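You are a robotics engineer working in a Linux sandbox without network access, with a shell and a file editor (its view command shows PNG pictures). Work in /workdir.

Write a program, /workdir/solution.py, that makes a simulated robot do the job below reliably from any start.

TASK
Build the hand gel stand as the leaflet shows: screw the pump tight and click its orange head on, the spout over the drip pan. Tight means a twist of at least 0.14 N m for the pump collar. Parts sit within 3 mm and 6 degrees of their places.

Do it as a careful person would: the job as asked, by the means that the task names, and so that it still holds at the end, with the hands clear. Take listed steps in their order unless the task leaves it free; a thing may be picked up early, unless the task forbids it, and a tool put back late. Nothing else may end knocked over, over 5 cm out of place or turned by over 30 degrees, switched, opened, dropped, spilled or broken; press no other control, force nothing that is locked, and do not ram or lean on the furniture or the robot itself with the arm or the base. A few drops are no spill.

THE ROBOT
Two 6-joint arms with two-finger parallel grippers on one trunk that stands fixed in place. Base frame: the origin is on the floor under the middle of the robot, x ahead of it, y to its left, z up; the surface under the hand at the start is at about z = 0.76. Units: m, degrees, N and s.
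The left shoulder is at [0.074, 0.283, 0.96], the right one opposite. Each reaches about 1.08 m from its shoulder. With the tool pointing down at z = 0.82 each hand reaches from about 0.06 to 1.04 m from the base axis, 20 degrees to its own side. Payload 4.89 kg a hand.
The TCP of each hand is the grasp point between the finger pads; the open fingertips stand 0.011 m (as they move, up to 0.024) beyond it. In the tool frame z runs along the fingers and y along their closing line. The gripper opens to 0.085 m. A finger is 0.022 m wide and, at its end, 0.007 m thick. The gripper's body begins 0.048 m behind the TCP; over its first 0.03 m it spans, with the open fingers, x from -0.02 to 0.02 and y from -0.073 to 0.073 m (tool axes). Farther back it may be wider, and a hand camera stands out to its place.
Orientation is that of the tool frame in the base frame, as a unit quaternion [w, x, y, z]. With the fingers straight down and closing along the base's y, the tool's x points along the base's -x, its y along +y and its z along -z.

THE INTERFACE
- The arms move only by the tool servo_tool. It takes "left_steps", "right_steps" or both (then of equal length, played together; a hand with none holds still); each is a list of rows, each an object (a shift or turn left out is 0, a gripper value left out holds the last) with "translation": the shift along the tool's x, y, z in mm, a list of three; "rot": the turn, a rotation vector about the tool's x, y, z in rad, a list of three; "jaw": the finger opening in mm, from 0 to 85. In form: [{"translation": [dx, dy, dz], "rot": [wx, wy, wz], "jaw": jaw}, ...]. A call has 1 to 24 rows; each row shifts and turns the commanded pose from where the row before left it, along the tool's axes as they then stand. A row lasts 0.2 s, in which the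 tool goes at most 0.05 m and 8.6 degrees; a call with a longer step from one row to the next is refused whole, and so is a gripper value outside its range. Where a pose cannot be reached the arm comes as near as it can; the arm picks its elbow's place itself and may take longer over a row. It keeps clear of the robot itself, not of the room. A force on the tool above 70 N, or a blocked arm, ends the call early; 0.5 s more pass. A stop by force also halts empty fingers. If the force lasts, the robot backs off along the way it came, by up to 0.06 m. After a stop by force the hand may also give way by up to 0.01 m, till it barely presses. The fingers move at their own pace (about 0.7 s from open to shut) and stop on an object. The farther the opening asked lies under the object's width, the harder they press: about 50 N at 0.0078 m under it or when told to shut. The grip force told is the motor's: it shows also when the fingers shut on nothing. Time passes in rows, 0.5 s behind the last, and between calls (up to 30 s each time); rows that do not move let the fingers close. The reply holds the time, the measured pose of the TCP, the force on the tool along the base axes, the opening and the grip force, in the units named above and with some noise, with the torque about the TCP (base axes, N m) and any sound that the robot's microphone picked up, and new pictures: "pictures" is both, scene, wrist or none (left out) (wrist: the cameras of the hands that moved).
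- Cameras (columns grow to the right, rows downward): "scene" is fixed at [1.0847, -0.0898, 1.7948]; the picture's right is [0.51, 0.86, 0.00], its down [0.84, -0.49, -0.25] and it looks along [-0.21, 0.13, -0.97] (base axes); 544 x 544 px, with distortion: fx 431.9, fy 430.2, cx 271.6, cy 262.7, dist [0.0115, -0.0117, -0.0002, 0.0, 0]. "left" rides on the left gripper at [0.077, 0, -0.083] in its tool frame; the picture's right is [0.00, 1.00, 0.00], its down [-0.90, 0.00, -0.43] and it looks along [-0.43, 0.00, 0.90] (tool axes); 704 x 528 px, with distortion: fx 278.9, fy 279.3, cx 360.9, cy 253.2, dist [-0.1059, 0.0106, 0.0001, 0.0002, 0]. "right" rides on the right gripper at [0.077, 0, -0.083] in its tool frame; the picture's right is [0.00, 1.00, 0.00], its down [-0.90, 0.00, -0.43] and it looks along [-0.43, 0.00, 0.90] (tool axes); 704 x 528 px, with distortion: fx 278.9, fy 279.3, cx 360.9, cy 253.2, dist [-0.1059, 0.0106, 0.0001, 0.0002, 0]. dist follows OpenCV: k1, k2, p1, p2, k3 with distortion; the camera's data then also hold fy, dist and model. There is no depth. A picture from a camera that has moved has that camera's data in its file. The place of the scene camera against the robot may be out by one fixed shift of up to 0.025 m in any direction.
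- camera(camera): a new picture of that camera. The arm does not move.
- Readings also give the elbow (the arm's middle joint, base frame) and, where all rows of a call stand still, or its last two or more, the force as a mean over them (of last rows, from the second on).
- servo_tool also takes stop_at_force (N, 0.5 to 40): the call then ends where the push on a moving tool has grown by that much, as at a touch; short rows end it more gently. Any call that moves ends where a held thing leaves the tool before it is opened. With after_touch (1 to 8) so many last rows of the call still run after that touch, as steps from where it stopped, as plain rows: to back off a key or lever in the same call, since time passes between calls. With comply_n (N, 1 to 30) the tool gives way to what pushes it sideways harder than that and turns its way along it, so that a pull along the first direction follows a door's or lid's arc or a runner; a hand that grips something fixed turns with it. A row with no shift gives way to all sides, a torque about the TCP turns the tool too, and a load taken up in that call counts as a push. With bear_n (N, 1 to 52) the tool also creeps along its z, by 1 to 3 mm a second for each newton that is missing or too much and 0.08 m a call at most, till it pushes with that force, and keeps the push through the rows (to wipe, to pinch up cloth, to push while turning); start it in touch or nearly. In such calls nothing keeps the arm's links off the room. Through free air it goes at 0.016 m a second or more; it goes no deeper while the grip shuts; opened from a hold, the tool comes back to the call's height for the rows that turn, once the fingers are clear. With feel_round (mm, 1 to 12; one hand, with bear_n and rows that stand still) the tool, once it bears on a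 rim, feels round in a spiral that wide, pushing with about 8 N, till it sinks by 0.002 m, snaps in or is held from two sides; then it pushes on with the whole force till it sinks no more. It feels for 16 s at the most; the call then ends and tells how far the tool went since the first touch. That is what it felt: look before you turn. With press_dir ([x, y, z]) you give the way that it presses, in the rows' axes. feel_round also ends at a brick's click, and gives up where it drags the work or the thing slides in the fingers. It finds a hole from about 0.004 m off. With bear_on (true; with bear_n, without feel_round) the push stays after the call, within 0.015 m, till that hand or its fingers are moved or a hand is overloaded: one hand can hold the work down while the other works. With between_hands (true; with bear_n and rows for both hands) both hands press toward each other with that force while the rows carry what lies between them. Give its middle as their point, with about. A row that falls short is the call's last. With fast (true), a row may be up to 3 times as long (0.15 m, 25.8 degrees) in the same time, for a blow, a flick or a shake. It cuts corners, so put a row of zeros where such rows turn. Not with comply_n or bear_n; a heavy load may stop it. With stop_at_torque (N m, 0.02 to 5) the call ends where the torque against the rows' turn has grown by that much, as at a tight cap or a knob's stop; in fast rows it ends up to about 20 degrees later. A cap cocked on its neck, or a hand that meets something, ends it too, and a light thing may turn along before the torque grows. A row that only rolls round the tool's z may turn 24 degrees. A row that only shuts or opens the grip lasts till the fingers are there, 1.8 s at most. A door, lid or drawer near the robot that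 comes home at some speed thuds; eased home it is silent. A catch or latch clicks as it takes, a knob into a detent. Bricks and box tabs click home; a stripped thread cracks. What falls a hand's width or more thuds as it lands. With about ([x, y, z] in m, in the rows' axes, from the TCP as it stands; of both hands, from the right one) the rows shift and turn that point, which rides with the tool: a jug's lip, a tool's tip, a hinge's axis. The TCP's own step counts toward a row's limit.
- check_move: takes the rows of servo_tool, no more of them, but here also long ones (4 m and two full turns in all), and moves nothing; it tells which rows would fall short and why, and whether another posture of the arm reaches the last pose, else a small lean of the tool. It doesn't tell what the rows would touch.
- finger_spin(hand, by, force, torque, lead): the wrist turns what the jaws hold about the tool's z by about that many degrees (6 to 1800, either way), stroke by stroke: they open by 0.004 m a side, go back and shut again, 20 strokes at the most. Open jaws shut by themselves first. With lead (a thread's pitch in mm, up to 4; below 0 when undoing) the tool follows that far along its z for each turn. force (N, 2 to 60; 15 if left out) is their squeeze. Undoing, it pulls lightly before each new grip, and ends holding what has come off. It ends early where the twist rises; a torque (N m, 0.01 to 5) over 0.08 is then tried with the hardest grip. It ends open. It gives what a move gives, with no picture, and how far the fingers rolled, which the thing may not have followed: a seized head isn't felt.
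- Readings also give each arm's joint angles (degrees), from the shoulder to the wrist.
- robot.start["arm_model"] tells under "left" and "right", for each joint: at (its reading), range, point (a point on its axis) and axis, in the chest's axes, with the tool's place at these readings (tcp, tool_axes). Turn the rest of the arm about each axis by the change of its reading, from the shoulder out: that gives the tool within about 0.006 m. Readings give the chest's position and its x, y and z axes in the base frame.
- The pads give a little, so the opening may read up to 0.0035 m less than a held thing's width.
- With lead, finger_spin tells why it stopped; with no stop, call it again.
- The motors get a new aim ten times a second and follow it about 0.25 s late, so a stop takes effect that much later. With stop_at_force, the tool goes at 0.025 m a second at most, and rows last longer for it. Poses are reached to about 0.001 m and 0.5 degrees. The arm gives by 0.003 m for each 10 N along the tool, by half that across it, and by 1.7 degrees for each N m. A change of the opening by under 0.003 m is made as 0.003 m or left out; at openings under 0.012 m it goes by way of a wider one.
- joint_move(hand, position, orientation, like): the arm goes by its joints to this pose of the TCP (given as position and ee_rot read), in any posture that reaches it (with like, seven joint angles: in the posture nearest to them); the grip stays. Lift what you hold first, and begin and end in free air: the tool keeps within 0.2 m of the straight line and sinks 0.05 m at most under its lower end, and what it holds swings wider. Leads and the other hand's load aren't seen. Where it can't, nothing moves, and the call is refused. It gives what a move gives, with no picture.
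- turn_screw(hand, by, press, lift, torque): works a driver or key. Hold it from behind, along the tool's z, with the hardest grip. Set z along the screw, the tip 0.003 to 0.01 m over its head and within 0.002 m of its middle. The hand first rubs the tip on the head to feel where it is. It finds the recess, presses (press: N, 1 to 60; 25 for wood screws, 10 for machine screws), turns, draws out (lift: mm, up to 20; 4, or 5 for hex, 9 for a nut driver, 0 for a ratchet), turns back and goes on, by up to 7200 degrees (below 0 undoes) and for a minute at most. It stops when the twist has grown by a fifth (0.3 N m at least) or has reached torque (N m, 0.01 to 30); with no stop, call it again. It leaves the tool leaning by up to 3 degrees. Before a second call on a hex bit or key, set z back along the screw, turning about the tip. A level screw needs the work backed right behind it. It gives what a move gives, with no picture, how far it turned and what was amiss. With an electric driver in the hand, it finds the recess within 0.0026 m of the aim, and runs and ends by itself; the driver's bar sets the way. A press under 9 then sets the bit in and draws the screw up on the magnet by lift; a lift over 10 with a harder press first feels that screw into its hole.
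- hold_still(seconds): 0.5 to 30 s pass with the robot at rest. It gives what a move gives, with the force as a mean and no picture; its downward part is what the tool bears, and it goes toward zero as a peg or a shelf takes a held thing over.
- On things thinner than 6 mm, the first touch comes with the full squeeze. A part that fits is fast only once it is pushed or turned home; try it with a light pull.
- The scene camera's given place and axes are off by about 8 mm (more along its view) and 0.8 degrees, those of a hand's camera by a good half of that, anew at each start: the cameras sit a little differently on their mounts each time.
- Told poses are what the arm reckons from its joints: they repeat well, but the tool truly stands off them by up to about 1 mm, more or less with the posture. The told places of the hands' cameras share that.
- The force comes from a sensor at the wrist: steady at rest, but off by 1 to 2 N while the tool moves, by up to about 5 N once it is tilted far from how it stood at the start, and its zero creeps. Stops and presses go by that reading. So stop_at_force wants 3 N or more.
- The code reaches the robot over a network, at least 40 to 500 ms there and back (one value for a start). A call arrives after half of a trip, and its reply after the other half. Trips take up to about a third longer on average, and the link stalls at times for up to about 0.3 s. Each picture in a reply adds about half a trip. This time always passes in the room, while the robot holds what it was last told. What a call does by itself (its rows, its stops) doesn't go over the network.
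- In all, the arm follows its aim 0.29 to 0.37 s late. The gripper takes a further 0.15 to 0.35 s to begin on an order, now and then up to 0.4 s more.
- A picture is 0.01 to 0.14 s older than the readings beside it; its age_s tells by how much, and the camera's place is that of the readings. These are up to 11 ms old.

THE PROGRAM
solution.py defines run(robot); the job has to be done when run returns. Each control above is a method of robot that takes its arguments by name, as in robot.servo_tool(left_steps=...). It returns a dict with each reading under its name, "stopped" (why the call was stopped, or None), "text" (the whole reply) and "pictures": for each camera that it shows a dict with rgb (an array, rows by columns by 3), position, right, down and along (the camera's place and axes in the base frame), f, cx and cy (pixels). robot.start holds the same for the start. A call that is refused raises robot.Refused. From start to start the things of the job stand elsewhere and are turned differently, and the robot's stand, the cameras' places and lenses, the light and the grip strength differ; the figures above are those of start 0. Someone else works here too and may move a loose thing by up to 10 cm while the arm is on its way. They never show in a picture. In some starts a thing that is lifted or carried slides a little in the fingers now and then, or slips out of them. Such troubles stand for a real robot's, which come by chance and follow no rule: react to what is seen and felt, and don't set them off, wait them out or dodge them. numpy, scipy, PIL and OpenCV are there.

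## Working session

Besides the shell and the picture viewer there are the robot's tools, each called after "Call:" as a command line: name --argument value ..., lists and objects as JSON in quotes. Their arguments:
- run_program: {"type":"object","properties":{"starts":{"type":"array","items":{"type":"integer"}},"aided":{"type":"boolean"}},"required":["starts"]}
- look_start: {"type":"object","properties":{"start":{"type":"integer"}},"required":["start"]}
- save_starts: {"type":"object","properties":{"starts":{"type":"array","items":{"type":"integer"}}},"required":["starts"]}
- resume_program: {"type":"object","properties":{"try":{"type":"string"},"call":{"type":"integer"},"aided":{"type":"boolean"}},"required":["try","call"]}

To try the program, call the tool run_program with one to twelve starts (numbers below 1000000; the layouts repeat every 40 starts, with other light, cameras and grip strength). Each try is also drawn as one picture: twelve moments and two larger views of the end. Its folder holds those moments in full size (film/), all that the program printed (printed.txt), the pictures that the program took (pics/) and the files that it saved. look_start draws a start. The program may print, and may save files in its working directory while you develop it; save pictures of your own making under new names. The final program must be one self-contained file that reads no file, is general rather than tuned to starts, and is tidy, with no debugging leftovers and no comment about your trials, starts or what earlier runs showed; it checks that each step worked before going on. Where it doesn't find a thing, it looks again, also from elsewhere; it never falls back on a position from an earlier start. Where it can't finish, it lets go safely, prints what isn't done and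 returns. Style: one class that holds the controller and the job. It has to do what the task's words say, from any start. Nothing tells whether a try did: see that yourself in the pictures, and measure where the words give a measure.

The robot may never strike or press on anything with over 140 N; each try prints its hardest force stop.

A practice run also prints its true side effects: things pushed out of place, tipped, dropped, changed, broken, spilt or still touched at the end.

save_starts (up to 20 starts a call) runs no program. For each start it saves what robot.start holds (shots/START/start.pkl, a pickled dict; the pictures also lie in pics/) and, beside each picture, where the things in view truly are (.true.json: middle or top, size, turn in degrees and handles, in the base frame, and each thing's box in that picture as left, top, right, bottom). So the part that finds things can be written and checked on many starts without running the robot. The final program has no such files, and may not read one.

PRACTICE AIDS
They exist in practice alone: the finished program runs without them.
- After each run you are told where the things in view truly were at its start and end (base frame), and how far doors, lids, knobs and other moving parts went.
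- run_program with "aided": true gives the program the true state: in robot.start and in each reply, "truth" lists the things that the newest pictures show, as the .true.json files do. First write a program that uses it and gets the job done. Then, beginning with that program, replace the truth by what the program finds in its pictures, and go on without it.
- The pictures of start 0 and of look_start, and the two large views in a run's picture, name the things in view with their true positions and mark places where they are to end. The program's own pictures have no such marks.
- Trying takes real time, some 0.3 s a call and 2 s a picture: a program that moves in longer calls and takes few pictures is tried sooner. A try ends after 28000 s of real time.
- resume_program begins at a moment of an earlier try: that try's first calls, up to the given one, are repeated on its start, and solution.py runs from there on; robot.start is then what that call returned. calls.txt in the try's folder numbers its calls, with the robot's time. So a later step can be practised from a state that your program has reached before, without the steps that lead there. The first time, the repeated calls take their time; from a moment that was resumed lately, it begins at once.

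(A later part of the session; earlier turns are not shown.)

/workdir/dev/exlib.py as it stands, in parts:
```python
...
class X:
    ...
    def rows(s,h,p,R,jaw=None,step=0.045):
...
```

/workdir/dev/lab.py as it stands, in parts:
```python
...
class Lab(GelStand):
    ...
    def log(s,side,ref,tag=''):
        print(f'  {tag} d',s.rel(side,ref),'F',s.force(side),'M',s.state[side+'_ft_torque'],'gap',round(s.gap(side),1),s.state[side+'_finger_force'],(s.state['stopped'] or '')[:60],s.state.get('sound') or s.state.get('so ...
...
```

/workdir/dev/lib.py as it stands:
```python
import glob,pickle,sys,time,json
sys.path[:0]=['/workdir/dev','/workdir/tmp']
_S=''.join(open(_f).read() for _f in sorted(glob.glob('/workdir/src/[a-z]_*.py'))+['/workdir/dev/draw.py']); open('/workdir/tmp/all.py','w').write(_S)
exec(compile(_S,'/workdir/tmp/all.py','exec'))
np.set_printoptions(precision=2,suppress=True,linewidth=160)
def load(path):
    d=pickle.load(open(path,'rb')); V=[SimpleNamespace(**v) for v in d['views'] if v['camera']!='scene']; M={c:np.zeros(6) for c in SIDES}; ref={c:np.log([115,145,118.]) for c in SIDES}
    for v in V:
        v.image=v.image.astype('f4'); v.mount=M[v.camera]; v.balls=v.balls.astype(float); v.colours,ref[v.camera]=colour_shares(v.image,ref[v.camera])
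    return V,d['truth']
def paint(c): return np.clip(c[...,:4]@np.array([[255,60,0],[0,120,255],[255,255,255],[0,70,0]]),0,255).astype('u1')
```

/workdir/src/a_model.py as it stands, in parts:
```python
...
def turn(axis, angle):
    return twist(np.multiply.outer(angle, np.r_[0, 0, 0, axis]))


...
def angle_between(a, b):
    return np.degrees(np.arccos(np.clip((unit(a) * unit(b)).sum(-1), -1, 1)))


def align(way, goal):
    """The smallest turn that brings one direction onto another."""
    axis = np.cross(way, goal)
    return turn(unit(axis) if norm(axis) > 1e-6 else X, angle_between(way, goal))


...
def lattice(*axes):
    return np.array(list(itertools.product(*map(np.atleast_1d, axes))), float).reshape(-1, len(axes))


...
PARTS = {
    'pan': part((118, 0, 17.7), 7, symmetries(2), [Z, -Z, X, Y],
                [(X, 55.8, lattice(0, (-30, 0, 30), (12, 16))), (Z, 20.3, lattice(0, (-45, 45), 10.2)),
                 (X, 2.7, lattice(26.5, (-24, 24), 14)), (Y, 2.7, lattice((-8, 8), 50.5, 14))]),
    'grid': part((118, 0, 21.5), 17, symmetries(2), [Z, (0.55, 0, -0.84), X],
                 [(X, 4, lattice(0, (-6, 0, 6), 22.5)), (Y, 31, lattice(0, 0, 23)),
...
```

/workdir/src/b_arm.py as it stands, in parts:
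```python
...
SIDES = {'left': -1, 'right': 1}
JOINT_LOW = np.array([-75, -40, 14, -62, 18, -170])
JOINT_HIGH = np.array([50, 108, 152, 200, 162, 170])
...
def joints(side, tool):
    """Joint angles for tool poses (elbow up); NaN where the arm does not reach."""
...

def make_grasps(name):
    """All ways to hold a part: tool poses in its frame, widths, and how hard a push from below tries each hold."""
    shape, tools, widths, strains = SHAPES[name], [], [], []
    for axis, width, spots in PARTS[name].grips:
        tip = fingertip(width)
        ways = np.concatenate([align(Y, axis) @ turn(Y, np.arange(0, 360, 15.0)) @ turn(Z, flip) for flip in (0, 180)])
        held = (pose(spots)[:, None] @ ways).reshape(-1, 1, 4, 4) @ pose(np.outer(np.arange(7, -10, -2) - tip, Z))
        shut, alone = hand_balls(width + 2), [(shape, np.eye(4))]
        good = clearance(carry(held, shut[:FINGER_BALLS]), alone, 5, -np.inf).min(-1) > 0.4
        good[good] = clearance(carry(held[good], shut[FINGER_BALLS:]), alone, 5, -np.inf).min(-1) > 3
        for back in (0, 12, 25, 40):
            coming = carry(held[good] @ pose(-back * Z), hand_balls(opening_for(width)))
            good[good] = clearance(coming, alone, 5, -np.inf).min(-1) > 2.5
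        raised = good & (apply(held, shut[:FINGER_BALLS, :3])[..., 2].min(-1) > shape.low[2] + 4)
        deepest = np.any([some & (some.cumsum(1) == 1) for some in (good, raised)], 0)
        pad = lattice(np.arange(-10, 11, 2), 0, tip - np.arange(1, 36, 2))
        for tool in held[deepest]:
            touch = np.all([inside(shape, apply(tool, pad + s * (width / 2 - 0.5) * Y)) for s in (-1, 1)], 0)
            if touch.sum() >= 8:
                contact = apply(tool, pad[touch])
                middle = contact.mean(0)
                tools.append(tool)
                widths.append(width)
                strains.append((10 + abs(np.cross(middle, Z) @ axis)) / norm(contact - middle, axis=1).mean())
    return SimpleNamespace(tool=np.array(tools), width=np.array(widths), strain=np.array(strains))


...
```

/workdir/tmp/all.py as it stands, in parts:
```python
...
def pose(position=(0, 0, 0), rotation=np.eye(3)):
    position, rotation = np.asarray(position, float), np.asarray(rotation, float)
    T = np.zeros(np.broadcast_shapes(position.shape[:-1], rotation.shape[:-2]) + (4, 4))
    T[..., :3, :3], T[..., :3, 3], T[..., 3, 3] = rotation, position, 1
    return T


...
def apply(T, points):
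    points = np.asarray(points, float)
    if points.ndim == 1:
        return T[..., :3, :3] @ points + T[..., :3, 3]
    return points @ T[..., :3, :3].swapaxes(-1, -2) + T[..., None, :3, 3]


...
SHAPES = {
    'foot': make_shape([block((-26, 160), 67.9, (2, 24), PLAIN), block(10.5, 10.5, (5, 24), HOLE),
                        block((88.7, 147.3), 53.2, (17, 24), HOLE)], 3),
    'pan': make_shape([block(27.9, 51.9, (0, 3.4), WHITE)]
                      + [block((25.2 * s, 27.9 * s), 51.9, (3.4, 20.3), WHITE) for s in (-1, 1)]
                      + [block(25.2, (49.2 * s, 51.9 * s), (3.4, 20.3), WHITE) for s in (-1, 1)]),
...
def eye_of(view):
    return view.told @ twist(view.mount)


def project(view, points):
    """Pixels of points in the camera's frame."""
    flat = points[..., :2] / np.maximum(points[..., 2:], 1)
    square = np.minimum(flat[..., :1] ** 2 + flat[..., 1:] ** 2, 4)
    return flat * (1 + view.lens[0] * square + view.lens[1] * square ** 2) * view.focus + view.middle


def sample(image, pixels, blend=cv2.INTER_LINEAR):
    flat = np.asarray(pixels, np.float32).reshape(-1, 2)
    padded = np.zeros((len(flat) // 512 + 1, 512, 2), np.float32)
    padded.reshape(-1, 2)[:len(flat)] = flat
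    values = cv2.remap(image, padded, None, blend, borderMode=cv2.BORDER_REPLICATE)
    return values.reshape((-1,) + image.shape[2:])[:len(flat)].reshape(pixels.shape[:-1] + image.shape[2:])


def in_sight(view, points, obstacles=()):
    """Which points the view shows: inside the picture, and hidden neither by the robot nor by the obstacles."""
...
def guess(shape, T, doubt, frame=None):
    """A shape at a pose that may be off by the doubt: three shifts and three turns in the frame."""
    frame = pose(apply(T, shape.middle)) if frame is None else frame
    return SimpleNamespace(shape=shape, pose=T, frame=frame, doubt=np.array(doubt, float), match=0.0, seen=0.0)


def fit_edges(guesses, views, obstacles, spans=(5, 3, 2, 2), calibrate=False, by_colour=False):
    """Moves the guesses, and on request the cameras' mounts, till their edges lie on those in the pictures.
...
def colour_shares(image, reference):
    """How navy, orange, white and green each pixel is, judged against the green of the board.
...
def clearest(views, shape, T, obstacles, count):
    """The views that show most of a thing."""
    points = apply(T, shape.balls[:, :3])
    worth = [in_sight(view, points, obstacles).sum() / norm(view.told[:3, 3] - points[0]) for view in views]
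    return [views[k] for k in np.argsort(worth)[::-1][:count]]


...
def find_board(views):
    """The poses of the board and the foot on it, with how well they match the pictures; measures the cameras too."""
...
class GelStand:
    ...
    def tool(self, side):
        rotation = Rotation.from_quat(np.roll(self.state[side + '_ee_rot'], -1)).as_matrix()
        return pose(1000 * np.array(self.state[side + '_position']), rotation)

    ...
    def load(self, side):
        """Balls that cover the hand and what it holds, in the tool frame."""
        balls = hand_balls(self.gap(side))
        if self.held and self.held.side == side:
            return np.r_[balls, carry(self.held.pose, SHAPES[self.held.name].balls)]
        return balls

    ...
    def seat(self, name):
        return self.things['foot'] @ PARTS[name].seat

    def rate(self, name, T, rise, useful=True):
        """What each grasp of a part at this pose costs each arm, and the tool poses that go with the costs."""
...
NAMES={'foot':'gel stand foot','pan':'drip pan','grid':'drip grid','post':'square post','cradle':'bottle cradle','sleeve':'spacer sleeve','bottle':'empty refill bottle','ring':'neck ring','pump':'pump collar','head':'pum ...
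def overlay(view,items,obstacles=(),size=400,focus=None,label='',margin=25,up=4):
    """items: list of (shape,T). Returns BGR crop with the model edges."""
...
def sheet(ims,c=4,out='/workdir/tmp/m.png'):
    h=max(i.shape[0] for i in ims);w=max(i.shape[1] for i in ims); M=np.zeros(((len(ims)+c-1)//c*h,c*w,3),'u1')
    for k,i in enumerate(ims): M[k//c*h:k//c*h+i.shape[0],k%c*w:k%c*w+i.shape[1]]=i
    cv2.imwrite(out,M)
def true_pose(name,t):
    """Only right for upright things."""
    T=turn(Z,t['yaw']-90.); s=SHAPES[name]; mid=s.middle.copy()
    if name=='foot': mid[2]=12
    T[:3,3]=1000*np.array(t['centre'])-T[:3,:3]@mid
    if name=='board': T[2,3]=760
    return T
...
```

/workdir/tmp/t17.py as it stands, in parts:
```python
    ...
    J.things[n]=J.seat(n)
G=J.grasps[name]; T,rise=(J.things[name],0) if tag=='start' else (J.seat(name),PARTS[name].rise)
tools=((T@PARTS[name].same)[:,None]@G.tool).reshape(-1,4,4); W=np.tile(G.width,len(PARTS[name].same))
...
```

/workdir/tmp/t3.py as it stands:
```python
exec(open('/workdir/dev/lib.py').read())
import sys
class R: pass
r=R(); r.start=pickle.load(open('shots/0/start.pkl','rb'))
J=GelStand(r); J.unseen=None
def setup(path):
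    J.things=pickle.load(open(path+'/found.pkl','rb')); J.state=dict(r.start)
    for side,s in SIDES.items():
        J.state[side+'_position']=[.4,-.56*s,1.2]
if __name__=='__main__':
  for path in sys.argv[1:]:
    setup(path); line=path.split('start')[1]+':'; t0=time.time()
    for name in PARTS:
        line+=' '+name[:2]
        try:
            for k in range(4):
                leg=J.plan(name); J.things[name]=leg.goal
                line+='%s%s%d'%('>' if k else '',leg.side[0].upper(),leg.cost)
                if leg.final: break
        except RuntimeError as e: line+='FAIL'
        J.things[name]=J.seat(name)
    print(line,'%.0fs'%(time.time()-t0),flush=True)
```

View /workdir/tmp/m.png

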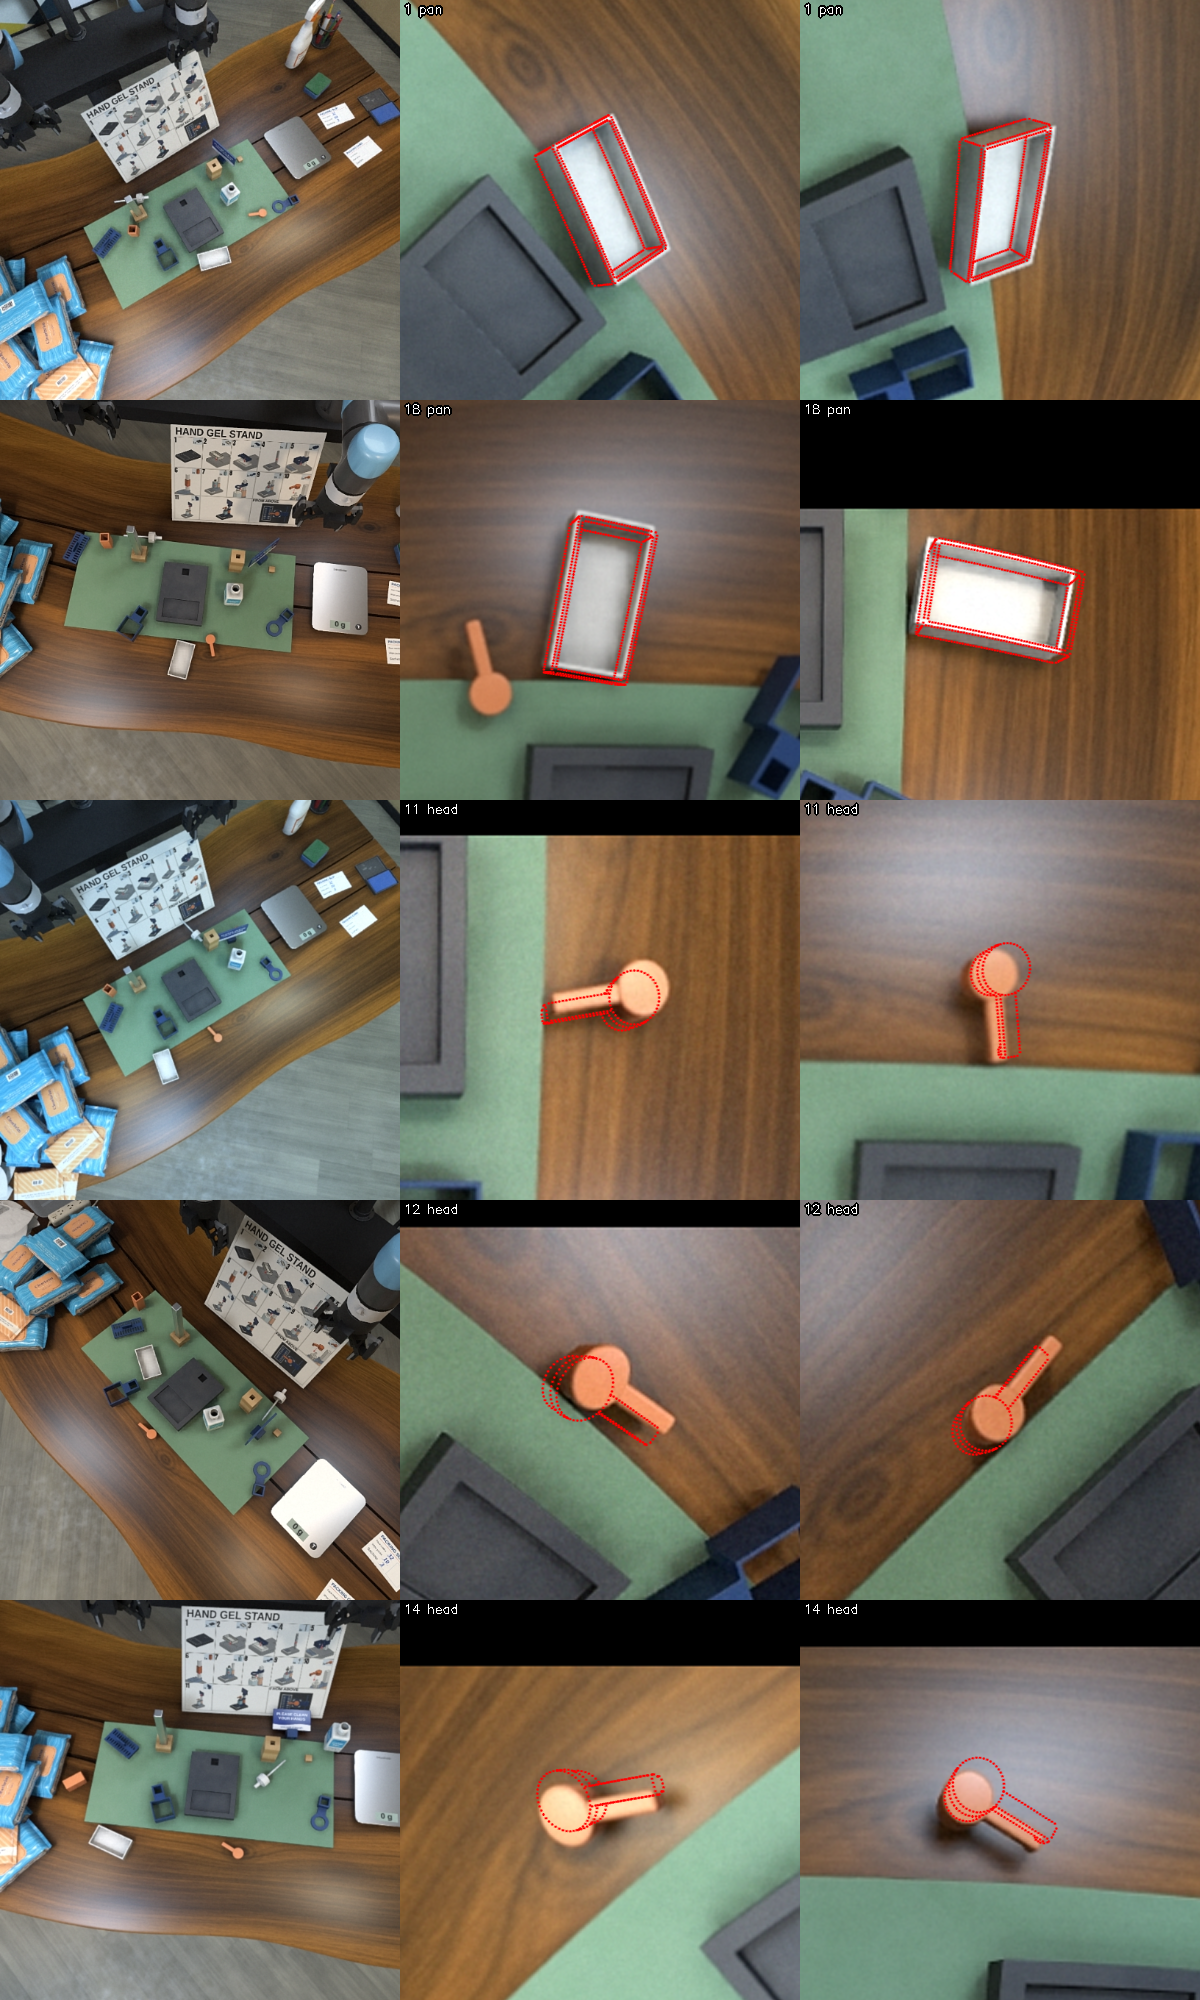

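```bash
cd /workdir && python - <<'E'
import pickle
d=pickle.load(open('shots/0/start.pkl','rb'))
m=d['arm_model']['left']
for j in (m['joints'] if isinstance(m,dict) and 'joints' in m else m): print(j)
E
python - <<'E'
import re
p='/workdir/src/b_arm.py'; s=open(p).read()
s=s.replace('''def make_grasps(name):
    """All ways to hold a part: tool poses in its frame, widths, and how hard a push from below tries each hold."""''','''def make_grasps(name, scant=False):
    """Ways to hold a part: tool poses in its frame, widths, and how hard a push from below tries each hold.
    With scant there are many more of them, and also those that take the part by its very edge."""''')
s=s.replace('''        ways = np.concatenate([align(Y, axis) @ turn(Y, np.arange(0, 360, 15.0)) @ turn(Z, flip) for flip in (0, 180)])
''','''        tilts = turn(Y, np.arange(0, 360, 7.5 if scant else 15.0))
        ways = np.concatenate([align(Y, axis) @ tilts @ turn(Z, flip) for flip in (0, 180)])
''')
s=s.replace('''        for tool in held[deepest]:''','''        for tool in held[good if scant else deepest]:''')
s=s.replace('''            if touch.sum() >= 8:''','''            if touch.sum() >= (4 if scant else 8):''')
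open(p,'w').write(s)
p='/workdir/src/a_model.py'; s=open(p).read()
s=s.replace("(Y, 2.7, lattice((-8, 8), 50.5, 14))","(Y, 2.7, lattice((-13, -5, 5, 13), 50.5, 14))")
open(p,'w').write(s)
E
cat > tmp/t19.py <<'E'
exec(open('/workdir/tmp/t3.py').read().split("if __name__")[0])
for k,name in ((1,'pan'),(18,'pan'),(11,'head'),(12,'head'),(14,'head')):
  for scant in (False,True):
    t0=time.time(); J.grasps[name]=G=make_grasps(name,scant); t1=time.time()
    for built in (False,True):
      for lim in (170,176):
        JOINT_LOW[5]=-lim; JOINT_HIGH[5]=lim
        setup(f'lay/start{k}')
        if built:
            if name=='pan': continue
            for n in PARTS:
                if n==name: break
                J.things[n]=J.seat(n)
        t2=time.time(); r_=J.rate(name,J.things[name],0); c=r_.cost+0.3*G.strain; a,j=np.unravel_index(c.argmin(),c.shape)
        print(k,name,'scant',scant,len(G.tool),'built',built,lim,'n',np.isfinite(c).sum(),'%.1f'%c.min(),*((list(SIDES)[a],G.width[j],'strain %.1f'%G.strain[j],'tilt',angle_between(r_.tool[a,j][:3,2],-Z).round(),joints(list(SIDES)[a],r_.tool[a,j]).round()) if np.isfinite(c.min()) else ()),'%.1fs %.1fs'%(t1-t0,time.time()-t2))
E
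python tmp/t19.py
```

```text
at
range
point
axis
slides
tcp
tool_axes
1 pan scant False 396 built False 170 n 0 inf 0.2s 0.0s
1 pan scant False 396 built False 176 n 0 inf 0.2s 0.0s
1 pan scant True 5596 built False 170 n 0 inf 1.0s 0.0s
1 pan scant True 5596 built False 176 n 0 inf 1.0s 0.0s
18 pan scant False 396 built False 170 n 0 inf 0.2s 0.0s
18 pan scant False 396 built False 176 n 0 inf 0.2s 0.0s
18 pan scant True 5596 built False 170 n 13 6.1 right 2.7 strain 4.4 tilt 38.0 [  8.  79.  22. 113.  54. 110.] 1.0s 0.1s
18 pan scant True 5596 built False 176 n 16 6.1 right 2.7 strain 4.4 tilt 38.0 [  8.  79.  22. 113.  54. 110.] 1.0s 0.2s
11 head scant False 676 built False 170 n 1 7.3 right 9.2 strain 6.6 tilt 30.0 [ 15.  69.  45. 144.  92.   4.] 0.2s 0.0s
11 head scant False 676 built False 176 n 1 7.3 right 9.2 strain 6.6 tilt 30.0 [ 15.  69.  45. 144.  92.   4.] 0.2s 0.0s
11 head scant False 676 built True 170 n 0 inf 0.2s 0.0s
11 head scant False 676 built True 176 n 0 inf 0.2s 0.0s
11 head scant True 4926 built False 170 n 13 5.9 right 9.2 strain 7.9 tilt 23.0 [ 15.  72.  35. 130.  91.   4.] 1.4s 0.0s
11 head scant True 4926 built False 176 n 13 5.9 right 9.2 strain 7.9 tilt 23.0 [ 15.  72.  35. 130.  91.   4.] 1.4s 0.0s
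11 head scant True 4926 built True 170 n 2 7.7 right 28.4 strain 8.1 tilt 38.0 [ 11.  72.  44. 152.  78. -16.] 1.4s 0.1s
11 head scant True 4926 built True 176 n 2 7.7 right 28.4 strain 8.1 tilt 38.0 [ 11.  72.  44. 152.  78. -16.] 1.4s 0.1s
12 head scant False 676 built False 170 n 2 6.4 left 63.7 strain 4.1 tilt 29.0 [ 16.  71.  42. 140. 102.  20.] 0.2s 0.0s
12 head scant False 676 built False 176 n 2 6.4 left 63.7 strain 4.1 tilt 29.0 [ 16.  71.  42. 140. 102.  20.] 0.2s 0.0s
12 head scant False 676 built True 170 n 0 inf 0.2s 0.0s
12 head scant False 676 built True 176 n 0 inf 0.2s 0.0s
12 head scant True 4926 built False 170 n 10 5.4 left 63.7 strain 4.4 tilt 29.0 [ 16.  70.  43. 140. 102.  20.] 1.3s 0.1s
12 head scant True 4926 built False 176 n 10 5.4 left 63.7 strain 4.4 tilt 29.0 [ 16.  70.  43. 140. 102.  20.] 1.3s 0.1s
12 head scant True 4926 built True 170 n 0 inf 1.3s 0.1s
12 head scant True 4926 built True 176 n 0 inf 1.3s 0.1s
14 head scant False 676 built False 170 n 0 inf 0.2s 0.0s
14 head scant False 676 built False 176 n 0 inf 0.2s 0.0s
14 head scant False 676 built True 170 n 0 inf 0.2s 0.0s
14 head scant False 676 built True 176 n 0 inf 0.2s 0.0s
14 head scant True 4926 built False 170 n 1 14.6 right 9.2 strain 27.9 tilt 45.0 [  3.  71.  46. 141.  51. 129.] 1.3s 0.1s
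14 head scant True 4926 built False 176 n 1 14.6 right 9.2 strain 27.9 tilt 45.0 [  3.  71.  46. 141.  51. 129.] 1.3s 0.1s
14 head scant True 4926 built True 170 n 1 14.6 right 9.2 strain 27.9 tilt 45.0 [  3.  71.  46. 141.  51. 129.] 1.3s 0.1s
14 head scant True 4926 built True 176 n 1 14.6 right 9.2 strain 27.9 tilt 45.0 [  3.  71.  46. 141.  51. 129.] 1.3s 0.1s
```

```bash
cd /workdir && python - <<'E'
import pickle
d=pickle.load(open('shots/0/start.pkl','rb'))
m=d['arm_model']['left']; print(m['range'],m['at'])
E
sed -i 's/^G=J.grasps\[name\];/G=make_grasps(name,len(sys.argv)>5);/' tmp/t17.py; python tmp/t17.py lay/start1 pan start 10 s; sed 's/^for n in PARTS:/for n in []:/' tmp/t17.py > tmp/t17b.py; python tmp/t17b.py lay/start14 head start 14 s
```

```text
[[-170.0, 170.0], [-95.0, 112.0], [0.0, 0.0], [2.0, 164.0], [-66.0, 273.0], [-170.0, 170.0], [-175.0, 175.0]] [-6.07, 19.82, 0.0, 82.52, 102.38, 90.0, -6.03]
y/start1 pan start [1003.51   12.66  768.81] axisY [-0.25 -0.97  0.06] 5596 5264
  left reach [34 34 52 34 34] 34
  right reach [ 20  20 236  16  18] 16
    -13.3 left 2.7 tilt 40.0 at [ 21. -50.  34.] (0, 0, 1) ['easel'] arm13
    -25.7 left 2.7 tilt 40.0 at [ 13. -50.  34.] (0, 0, 0) ['easel'] arm12
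    -26.1 left 2.7 tilt 47.0 at [ 15. -50.  30.] (0, 0, 0) ['board'] arm35
    -26.9 left 2.7 tilt 47.0 at [ 14. -51.  29.] (0, 0, 1) ['board'] arm35
    -28.6 left 2.7 tilt 40.0 at [ 12. -50.  33.] (0, 0, 0) ['easel'] arm12
    -29.0 left 2.7 tilt 32.0 at [ 18. -50.  37.] (0, 0, 1) ['easel'] arm12
    -29.5 right 2.7 tilt 40.0 at [ 7. 50. 29.] (0, 0, 0) ['post'] arm26
    -29.5 right 2.7 tilt 40.0 at [ 7. 50. 29.] (0, 0, 0) ['post'] arm26
    -29.9 right 2.7 tilt 40.0 at [ 8. 50. 30.] (0, 0, 1) ['post'] arm26
    -29.9 right 2.7 tilt 40.0 at [ 8. 50. 30.] (0, 0, 1) ['post'] arm26
/start14 head start [988.29 -42.52 759.44] axisY [ 0.9  -0.44 -0.04] 4926 2940
  left reach [110 110 191 113 110] 101
  right reach [525 525 591 517 531] 499
    0.6 right 9.2 tilt 45.0 at [54.  0. 37.] (0, 0, 1) ['easel'] arm10
    -1.3 right 9.2 tilt 45.0 at [53.  0. 36.] (0, 0, 0) ['easel'] arm10
    -1.7 right 9.2 tilt 38.0 at [50. -0. 38.] (0, 0, 1) ['easel'] arm10
    -1.7 right 9.2 tilt 38.0 at [50. -0. 38.] (0, 0, 1) ['easel'] arm10
    -3.2 right 9.2 tilt 45.0 at [51.  0. 34.] (0, 0, 0) ['easel'] arm10
    -3.5 right 9.2 tilt 38.0 at [48.  0. 36.] (0, 0, 1) ['easel'] arm10
    -3.5 right 9.2 tilt 38.0 at [48.  0. 36.] (0, 0, 1) ['easel'] arm10
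    -4.7 right 9.2 tilt 53.0 at [58.  0. 35.] (0, 0, 1) ['easel'] arm10
    -5.0 right 9.2 tilt 45.0 at [50. -0. 33.] (0, 0, 1) ['easel'] arm10
    -5.2 right 28.4 tilt 45.0 at [17. -6. 29.] (0, 0, 0) ['post'] arm25
    -5.3 right 9.2 tilt 38.0 at [47.  0. 35.] (0, 0, 1) ['easel'] arm10
    -5.3 right 9.2 tilt 38.0 at [47.  0. 35.] (0, 0, 1) ['easel'] arm10
    -5.5 right 28.4 tilt 45.0 at [16. -6. 31.] (0, 0, 1) ['post'] arm25
    -5.7 right 28.4 tilt 45.0 at [16. -6. 27.] (23, 0, 0) ['post'] arm25
```

```bash
cd /workdir && cat > tmp/t20.py <<'E'
exec(open('/workdir/dev/lib.py').read())
ims=[]
for k in (0,3,8,11,14,20,27,38):
    V,t=load(f'lay/start{k}/survey.pkl'); F=pickle.load(open(f'lay/start{k}/found.pkl','rb'))
    b,f=find_board(V[:4]); m0={v.camera:v.mount.copy() for v in V}; fit_edges([b,f],V,[],(4,3,2,2),calibrate=True)
    print(k,'match',round(b.match,2),round(f.match,2),{c:m0[c] for c in m0},{v.camera:v.mount.copy() for v in V})
    ob=[(SHAPES[n],T) for n,T in F.items()]
    for name in ('post','foot'):
        s=SHAPES[name]; rows=[]
        for v in V:
            p=apply(F[name],s.skin+s.normal); ok=in_sight(v,p,ob)
            if ok.sum()<50: continue
            ref=colour_shares(v.image,np.log([115,145,118.]))[1]
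            L=np.log(sample(v.image,project(v,apply(inv(eye_of(v)),p[ok])))+6)-ref
            rows.append(np.c_[L[:,0]-L[:,1],L[:,2]-L[:,1],L.mean(1)])
        print('  ',name,np.percentile(np.concatenate(rows),(15,50,85),axis=0).T.round(2).tolist())
    v=clearest(V,SHAPES['post'],F['post'],ob,1)[0]; ims.append(overlay(v,[],focus=[(SHAPES['post'],F['post'])],size=300,label=str(k)))
sheet(ims,4)
E
python tmp/t20.py
```

```text
0 match 0.78 0.82 {'left': array([-1.97,  1.48, -0.45,  0.21,  0.46,  0.32]), 'right': array([ 1.02,  3.49,  1.24, -0.03, -0.  ,  0.03])} {'left': array([-2.19,  1.94, -0.32,  0.24,  0.43,  0.26]), 'right': array([ 0.1 ,  2.81,  1.57, -0.06,  0.05, -0.03])}
   post [[0.04, 0.19, 0.35], [-0.06, 0.0, 0.09], [-0.53, -0.28, -0.1]]
   foot [[0.05, 0.18, 0.23], [0.09, 0.22, 0.27], [-0.77, -0.37, -0.22]]
3 match 0.8 0.81 {'left': array([-0.34,  1.15,  4.8 ,  0.1 ,  0.67,  0.01]), 'right': array([ 0.69,  3.04, -5.44, -0.58,  0.32, -0.22])} {'left': array([-1.66,  0.79,  4.94,  0.1 ,  0.72,  0.15]), 'right': array([ 0.18,  2.59, -5.82, -0.62,  0.32, -0.13])}
   post [[0.06, 0.19, 0.33], [-0.07, 0.01, 0.13], [-0.37, -0.21, -0.08]]
   foot [[0.06, 0.17, 0.21], [0.07, 0.21, 0.25], [-0.71, -0.39, -0.19]]
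8 match 0.79 0.85 {'left': array([-0.52, -3.12,  9.82,  0.52,  0.09, -0.79]), 'right': array([ 0.19,  1.37,  0.05, -0.45,  0.12, -0.31])} {'left': array([-0.37, -3.32,  9.72,  0.49,  0.01, -0.74]), 'right': array([ 0.86,  1.62, -0.49, -0.4 ,  0.07, -0.27])}
   post [[0.06, 0.2, 0.33], [-0.04, 0.03, 0.16], [-0.46, -0.25, -0.03]]
   foot [[0.06, 0.18, 0.22], [0.09, 0.23, 0.27], [-0.79, -0.38, -0.23]]
11 match 0.8 0.82 {'left': array([ 2.84,  0.34, -6.49,  0.17,  0.3 , -0.13]), 'right': array([-0.79,  1.11,  8.32,  0.02, -0.13, -0.01])} {'left': array([ 2.78,  0.21, -6.53,  0.14,  0.25, -0.14]), 'right': array([-1.51,  0.91,  8.43,  0.04, -0.1 , -0.03])}
   post [[0.04, 0.19, 0.33], [-0.07, 0.0, 0.1], [-0.48, -0.26, -0.09]]
   foot [[0.04, 0.16, 0.19], [0.07, 0.19, 0.24], [-0.72, -0.36, -0.2]]
14 match 0.84 0.84 {'left': array([  2.31,   0.42, -11.17,  -0.14,   0.38,  -0.2 ]), 'right': array([-1.  , -3.51, -5.24,  0.06,  0.33,  0.37])} {'left': array([  1.18,   0.15, -11.21,  -0.17,   0.38,  -0.24]), 'right': array([-1.15, -3.29, -5.47,  0.12,  0.33,  0.36])}
   post [[0.04, 0.18, 0.32], [-0.07, 0.0, 0.11], [-0.55, -0.27, -0.09]]
   foot [[0.04, 0.17, 0.2], [0.08, 0.21, 0.26], [-0.7, -0.39, -0.26]]
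20 match 0.85 0.85 {'left': array([-0.94, -1.79, -5.32, -0.05, -0.16,  0.09]), 'right': array([-2.01,  2.26, 15.4 , -0.12, -0.09,  0.01])} {'left': array([-1.57, -2.25, -5.59, -0.07, -0.18,  0.24]), 'right': array([-1.63,  2.02, 15.16, -0.14, -0.15,  0.07])}
   post [[0.05, 0.18, 0.34], [-0.08, 0.0, 0.1], [-0.52, -0.32, -0.16]]
   foot [[0.04, 0.16, 0.2], [0.08, 0.21, 0.26], [-0.75, -0.41, -0.26]]
27 match 0.62 0.58 {'left': array([-2.66, -1.94,  3.9 ,  0.26,  0.49, -0.56]), 'right': array([-2.31, -2.07,  6.36,  0.33,  0.81, -0.69])} {'left': array([-0.12, -2.45,  5.12,  0.06,  0.4 , -0.36]), 'right': array([-3.89, -2.38,  7.09,  0.3 ,  0.83, -0.48])}
   post [[0.05, 0.16, 0.31], [-0.07, 0.01, 0.14], [-0.35, -0.19, -0.02]]
   foot [[0.06, 0.18, 0.21], [0.08, 0.22, 0.25], [-0.67, -0.36, -0.18]]
38 match 0.77 0.8 {'left': array([ 1.77, -0.48,  2.3 ,  0.08, -0.08, -0.49]), 'right': array([ 1.83, -2.58,  5.89, -0.16,  0.45, -0.87])} {'left': array([ 2.61, -2.35,  2.05,  0.02, -0.25, -0.35]), 'right': array([ 1.08, -3.59,  5.75, -0.31,  0.51, -0.68])}
   post [[0.04, 0.17, 0.34], [-0.07, 0.0, 0.11], [-0.54, -0.3, -0.13]]
   foot [[0.03, 0.16, 0.19], [0.09, 0.22, 0.26], [-0.73, -0.41, -0.24]]
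```

View /workdir/tmp/m.png

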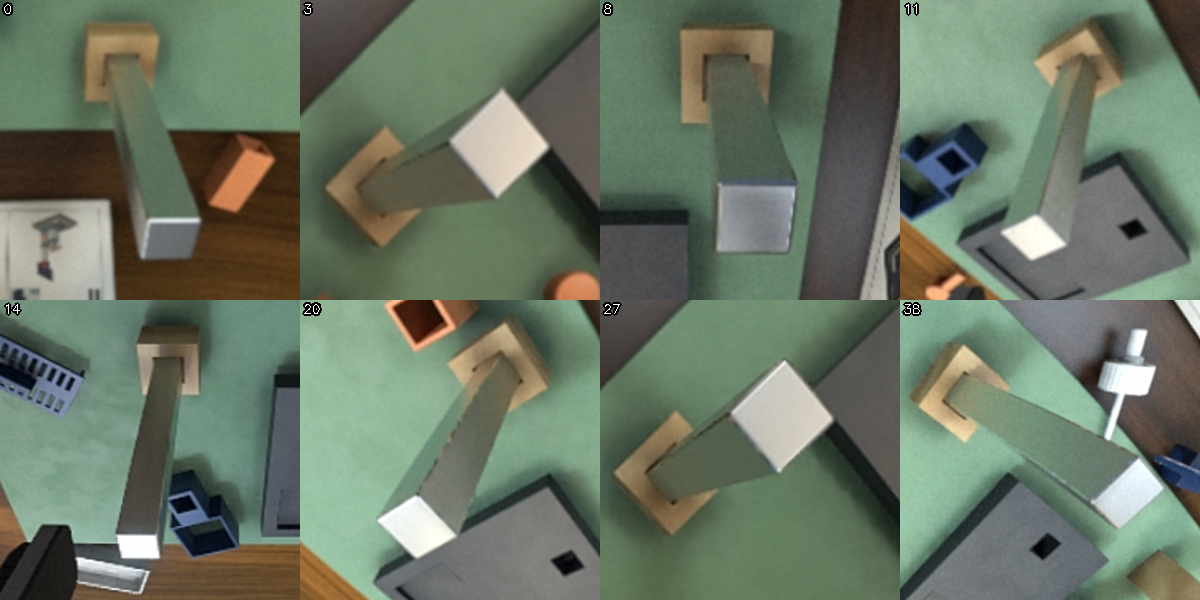

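```bash
cd /workdir && cat > tmp/t21.py <<'E'
exec(open('/workdir/dev/lib.py').read())
for k in (27,38,20):
    V,t=load(f'lay/start{k}/survey.pkl')
    B=true_pose('board',t[NAMES['board']]); Fo=B@pose((-50,0,10.5))
    print(k,V[0].focus,V[0].middle,V[0].lens,V[2].focus,V[2].middle,V[2].lens)
    for v in V:
        v.mount=np.zeros(6)
        g=[guess(SHAPES['board'],B,[.01]*6),guess(SHAPES['foot'],Fo,[.01]*6)]
        fit_edges(g,[v],[],(12,8,5,3,2,2),calibrate=True)
        print('  ',v.camera,v.told[:3,3].round(),v.told[:3,0],v.mount,'%.2f %.2f'%(g[0].match,g[1].match),int(g[0].seen),int(g[1].seen))
E
python tmp/t21.py; cat runs/031_start27/pics/$(ls runs/031_start27/pics | grep json | sed -n 6p)
```

```text
27 [278.9 279.3] [360.9 253.2] [-0.11  0.01  0.    0.    0.  ] [278.9 279.3] [360.9 253.2] [-0.11  0.01  0.    0.    0.  ]
   left [ 563.  130. 1273.] [-0.  1. -0.] [-6.44  0.88  4.84  0.2   0.33 -0.06] 0.65 0.66 338 286
   left [ 701.  337. 1253.] [ 1.  0. -0.] [ 3.68  0.04  6.75  0.21  0.4  -0.03] 0.88 0.85 250 247
   right [ 563. -129. 1272.] [0. 1. 0.] [-1.76 -2.93  6.97  0.17  0.56 -0.14] 0.88 0.92 325 282
   right [ 700. -337. 1252.] [-1. -0.  0.] [-2.89 -2.37  7.18  0.3   0.54 -0.18] 0.91 0.82 282 231
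   left [ 876.  102. 1110.] [-0. -1. -0.] [ 3.16  0.46  6.74  0.14  0.3  -0.04] 0.87 0.85 362 392
   left [ 913.  479. 1080.] [ 0.5  -0.86  0.  ] [ 4.28 -0.55  6.87  0.08  0.23 -0.09] 0.81 0.56 362 223
   left [ 877.  -30. 1110.] [-0. -1.  0.] [ 3.69  0.37  6.4   0.14  0.27 -0.07] 0.88 0.86 366 368
   left [ 395.   72. 1079.] [-0.5   0.86 -0.  ] [-4.88  1.04 -5.56  0.71  0.82  0.29] 0.46 0.62 370 294
   left [ 535.  276. 1079.] [-0.  1.  0.] [-5.27  4.74  1.75  0.77  0.37 -0.03] 0.47 0.63 392 379
   left [ 875.  235. 1110.] [-0.71 -0.71  0.  ] [ 3.24  1.18  6.8   0.16  0.41 -0.07] 0.91 0.87 210 446
   right [ 880. -233. 1080.] [-0.5  -0.87  0.01] [-3.25 -4.    7.32  0.23  0.57 -0.22] 0.86 0.79 351 349
   right [ 478.  -95. 1079.] [ 0.5   0.87 -0.  ] [-2.96 -2.65  8.23  0.27  0.7  -0.14] 0.70 0.87 366 411
   right [ 918.  -74. 1109.] [ 0.71 -0.71  0.  ] [-2.57 -3.6   7.74  0.38  0.56 -0.2 ] 0.89 0.83 421 433
   right [ 798.   13. 1109.] [ 1. -0.  0.] [-2.65 -3.08  7.91  0.41  0.65 -0.18] 0.86 0.79 294 413
   right [ 714.  232. 1110.] [-0. -1.  0.] [-3.54 -2.96  7.85  0.41  0.55 -0.2 ] 0.89 0.88 270 443
   right [ 847. -282. 1080.] [-0.86  0.5   0.  ] [-2.99 -3.41  7.79  0.17  0.56 -0.21] 0.90 0.74 251 355
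38 [278.9 279.3] [360.9 253.2] [-0.11  0.01  0.    0.    0.  ] [278.9 279.3] [360.9 253.2] [-0.11  0.01  0.    0.    0.  ]
   left [ 563.  130. 1273.] [-0.  1.  0.] [ 2.74 -0.56  2.16  0.04 -0.3  -0.03] 0.78 0.81 325 253
   left [ 700.  337. 1253.] [ 1.  0. -0.] [ 1.25 -1.06  3.53  0.04 -0.02  0.1 ] 0.77 0.69 240 222
   right [ 564. -130. 1273.] [-0.  1.  0.] [ 3.33 -2.74  4.65  0.05  0.17 -0.46] 0.82 0.74 337 239
   right [ 700. -337. 1253.] [-1.  0.  0.] [ 3.2  -2.4   5.32 -0.17  0.55 -0.29] 0.86 0.82 246 267
   left [ 950.   74. 1110.] [ 0. -1.  0.] [ 3.91 -2.1   2.19  0.11 -0.37  0.02] 0.80 0.90 386 358
   left [ 792. -191. 1110.] [-0.71 -0.71 -0.  ] [ 3.4  -2.68  2.01  0.06 -0.39 -0.05] 0.82 0.78 331 408
   left [ 470.  -44. 1079.] [-0.5   0.86  0.  ] [ 3.91 -1.36  2.57  0.02 -0.48 -0.05] 0.67 0.71 437 280
   left [ 871.   98. 1080.] [ 0.5  -0.86  0.  ] [ 3.83 -1.43  2.52  0.18 -0.39  0.05] 0.80 0.80 320 451
   left [ 790.   29. 1110.] [ 0.71 -0.71 -0.  ] [ 3.63 -1.75  2.19  0.12 -0.31  0.02] 0.83 0.75 316 412
   left [ 642. -181. 1079.] [-0.87  0.5  -0.  ] [ 3.09 -2.15  2.11 -0.01 -0.43 -0.1 ] 0.84 0.79 290 420
   right [ 915. -350. 1080.] [-0.5  -0.86  0.  ] [ 2.43 -2.84  6.3  -0.51  0.45 -0.31] 0.83 0.83 287 370
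   right [ 915. -350. 1080.] [-0.5  -0.86  0.  ] [ 2.33 -2.88  6.25 -0.51  0.46 -0.31] 0.82 0.83 287 370
   right [ 714. -350. 1079.] [-0.5   0.87 -0.  ] [ 3.21 -3.21  4.09  0.01  0.29 -0.25] 0.83 0.85 303 369
   right [ 591.  211. 1078.] [ 1. -0.  0.] [ 1.43 -3.42  4.13 -0.52  0.12 -0.65] 0.75 0.77 353 313
   right [ 522.  104. 1079.] [ 0.87  0.5  -0.  ] [ 2.12 -4.16  4.98 -0.38  0.12 -0.63] 0.70 0.80 413 291
   right [ 873. -191. 1110.] [ 1. -0. -0.] [ 1.17 -1.79  5.69 -0.04  0.08 -0.46] 0.84 0.79 212 441
20 [278.9 279.3] [360.9 253.2] [-0.11  0.01  0.    0.    0.  ] [278.9 279.3] [360.9 253.2] [-0.11  0.01  0.    0.    0.  ]
   left [ 563.  130. 1273.] [0. 1. 0.] [-0.4  -1.4  -5.13  0.01 -0.24  0.25] 0.91 0.87 334 267
   left [ 700.  336. 1253.] [1. 0. 0.] [-0.93 -2.01 -5.9  -0.05 -0.22  0.2 ] 0.91 0.86 273 215
   right [ 564. -130. 1272.] [-0.  1.  0.] [-1.51  1.06 15.02 -0.16 -0.19  0.17] 0.90 0.82 366 281
   right [ 701. -337. 1253.] [-1.  0.  0.] [-0.83  2.36 14.99 -0.09 -0.09  0.14] 0.89 0.86 256 239
   left [ 940.  123. 1110.] [ 0. -1. -0.] [-1.4  -2.05 -5.23 -0.09 -0.25  0.34] 0.78 0.91 353 322
   left [ 420.    7. 1079.] [-0.5   0.87 -0.  ] [-0.36 -1.98 -4.97 -0.01 -0.32  0.35] 0.76 0.79 438 274
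   left [ 821.    8. 1079.] [-0.5  -0.87  0.  ] [-1.4  -2.93 -5.41 -0.2  -0.28  0.33] 0.89 0.90 294 363
   left [ 552. -219. 1080.] [-0.87  0.5  -0.  ] [-1.61 -1.14 -5.9   0.08 -0.14  0.37] 0.82 0.85 370 329
   left [ 830.  243. 1079.] [0.86 0.5  0.  ] [-0.95 -2.69 -6.46 -0.06 -0.21  0.22] 0.91 0.86 270 359
   left [ 861.  148. 1079.] [ 0.5  -0.86 -0.  ] [-1.84 -1.88 -5.54 -0.06 -0.24  0.32] 0.89 0.87 311 415
   right [ 863. -300. 1079.] [-0.5  -0.86 -0.  ] [-1.    2.11 15.39 -0.22 -0.15  0.13] 0.90 0.88 279 380
   right [ 942. -142. 1110.] [ 0.71 -0.71  0.  ] [-0.56  4.31 14.76  0.08 -0.23  0.27] 0.81 0.88 338 445
   right [ 541.  261. 1079.] [ 1. -0. -0.] [-2.45  2.03 13.85 -0.19 -0.26  0.02] 0.79 0.87 355 314
   right [ 941.  -99. 1111.] [ 0.71 -0.71  0.  ] [-1.34  3.18 14.76 -0.07 -0.18  0.22] 0.83 0.82 421 415
   right [ 660. -300. 1079.] [-0.5   0.87  0.  ] [ 4.99 -2.22 -1.27 -0.51 -1.47 -0.22] 0.43 0.55 304 367
   right [ 741.  -55. 1110.] [-0.71 -0.71  0.  ] [-1.6   2.49 15.38 -0.13 -0.11  0.14] 0.88 0.79 339 420
{"position": [0.563, -0.1292, 1.2725], "right": [0.0002, 1.0, 0.0002], "down": [0.9032, -0.0003, 0.4292], "along": [0.4292, 0.0001, -0.9032], "f": 278.9, "cx": 360.9, "cy": 253.2, "fy": 279.3, "dist": [-0.1059, 0.0106, 0.0001, 0.0002, 0], "model": "radial", "age_s": 0.035}
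```

```bash
cd /workdir && cat > tmp/t22.py <<'E'
exec(open('/workdir/dev/lib.py').read())
for k in sys.argv[1:]:
    V,t=load(f'lay/start{k}/survey.pkl'); c=1000*np.array(t[NAMES['foot']]['centre']); line=k
    for mode in range(3):
        b,f=find_board(V[:4]); t0=time.time()
        if mode==0: fit_edges([b,f],V,[],(4,3,2,2),calibrate=True)
        if mode==1: fit_edges([b,f],V,[],(9,7,5,3,2,2),calibrate=True)
        if mode==2: b,f=find_board(V)
        line+=' | %.2f %.2f %s %.0fs'%(b.match,f.match,(apply(f.pose,f.shape.middle)-c)[:2].round(1),time.time()-t0)
    print(line,flush=True)
E
export OMP_NUM_THREADS=1 OPENBLAS_NUM_THREADS=1; (python tmp/t22.py 27 0 1 2 3 4 5 6 7 8 > tmp/o1.txt & python tmp/t22.py 38 9 10 11 12 13 14 15 33 35 > tmp/o2.txt; wait); cat tmp/o1.txt tmp/o2.txt
```

```text
27 | 0.62 0.58 [-2.2  1.2] 0s | 0.77 0.76 [-0.6 -0. ] 1s | 0.76 0.75 [-0.3  0.3] 2s
0 | 0.78 0.82 [0.2 0.2] 1s | 0.78 0.82 [0.2 0.2] 1s | 0.78 0.82 [0.2 0.2] 2s
1 | 0.77 0.82 [ 0.5 -1.3] 0s | 0.77 0.82 [ 0.5 -1.2] 1s | 0.77 0.82 [ 0.5 -1.2] 2s
2 | 0.82 0.86 [-0.1  0.2] 0s | 0.82 0.86 [-0.1  0.2] 1s | 0.82 0.86 [-0.1  0.2] 2s
3 | 0.80 0.81 [0.4 0.2] 0s | 0.80 0.81 [0.4 0.2] 1s | 0.78 0.79 [0.5 0.3] 2s
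4 | 0.80 0.81 [-0.  -0.3] 1s | 0.80 0.81 [-0.  -0.3] 1s | 0.77 0.79 [ 0.2 -0.3] 2s
5 | 0.80 0.84 [-0.6 -0. ] 0s | 0.80 0.84 [-0.6 -0. ] 1s | 0.64 0.67 [0.9 1.6] 2s
6 | 0.77 0.84 [-0.1 -0.6] 1s | 0.77 0.84 [-0.1 -0.6] 1s | 0.75 0.83 [-0.  -0.6] 2s
7 | 0.85 0.84 [-0.2  0.4] 1s | 0.82 0.82 [-0.3  0.5] 1s | 0.85 0.84 [-0.2  0.4] 2s
8 | 0.79 0.85 [-0.   0.4] 1s | 0.79 0.85 [-0.   0.4] 1s | 0.77 0.81 [0.2 0.4] 2s
38 | 0.77 0.80 [0.9 0.8] 0s | 0.77 0.80 [0.9 0.8] 1s | 0.77 0.80 [0.9 0.8] 2s
9 | 0.81 0.82 [-0.2  0.4] 0s | 0.81 0.82 [-0.2  0.4] 1s | 0.69 0.69 [0.8 0.8] 2s
10 | 0.82 0.85 [-0.7  0.9] 0s | 0.82 0.85 [-0.7  0.9] 1s | 0.82 0.85 [-0.7  0.9] 2s
11 | 0.80 0.82 [-0.4 -0.3] 0s | 0.80 0.82 [-0.4 -0.3] 1s | 0.80 0.82 [-0.4 -0.3] 2s
12 | 0.80 0.81 [-0.2 -0.1] 0s | 0.80 0.81 [-0.2 -0.1] 1s | 0.79 0.78 [-0.2  0.3] 2s
13 | 0.77 0.81 [-0.1  0.3] 0s | 0.77 0.81 [-0.1  0.3] 1s | 0.77 0.80 [-0.1  0.4] 2s
14 | 0.84 0.84 [ 0.6 -0.2] 1s | 0.84 0.84 [ 0.6 -0.2] 1s | 0.84 0.84 [ 0.6 -0.2] 2s
15 | 0.81 0.82 [0.1 0.3] 1s | 0.81 0.82 [0.1 0.3] 1s | 0.81 0.82 [0.1 0.4] 2s
33 | 0.77 0.80 [-0.2  0.3] 1s | 0.77 0.80 [-0.2  0.3] 1s | 0.75 0.77 [0.1 0.4] 2s
35 | 0.77 0.85 [-1.  -0.5] 1s | 0.77 0.85 [-1.  -0.5] 1s | 0.77 0.85 [-1.  -0.5] 2s
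```

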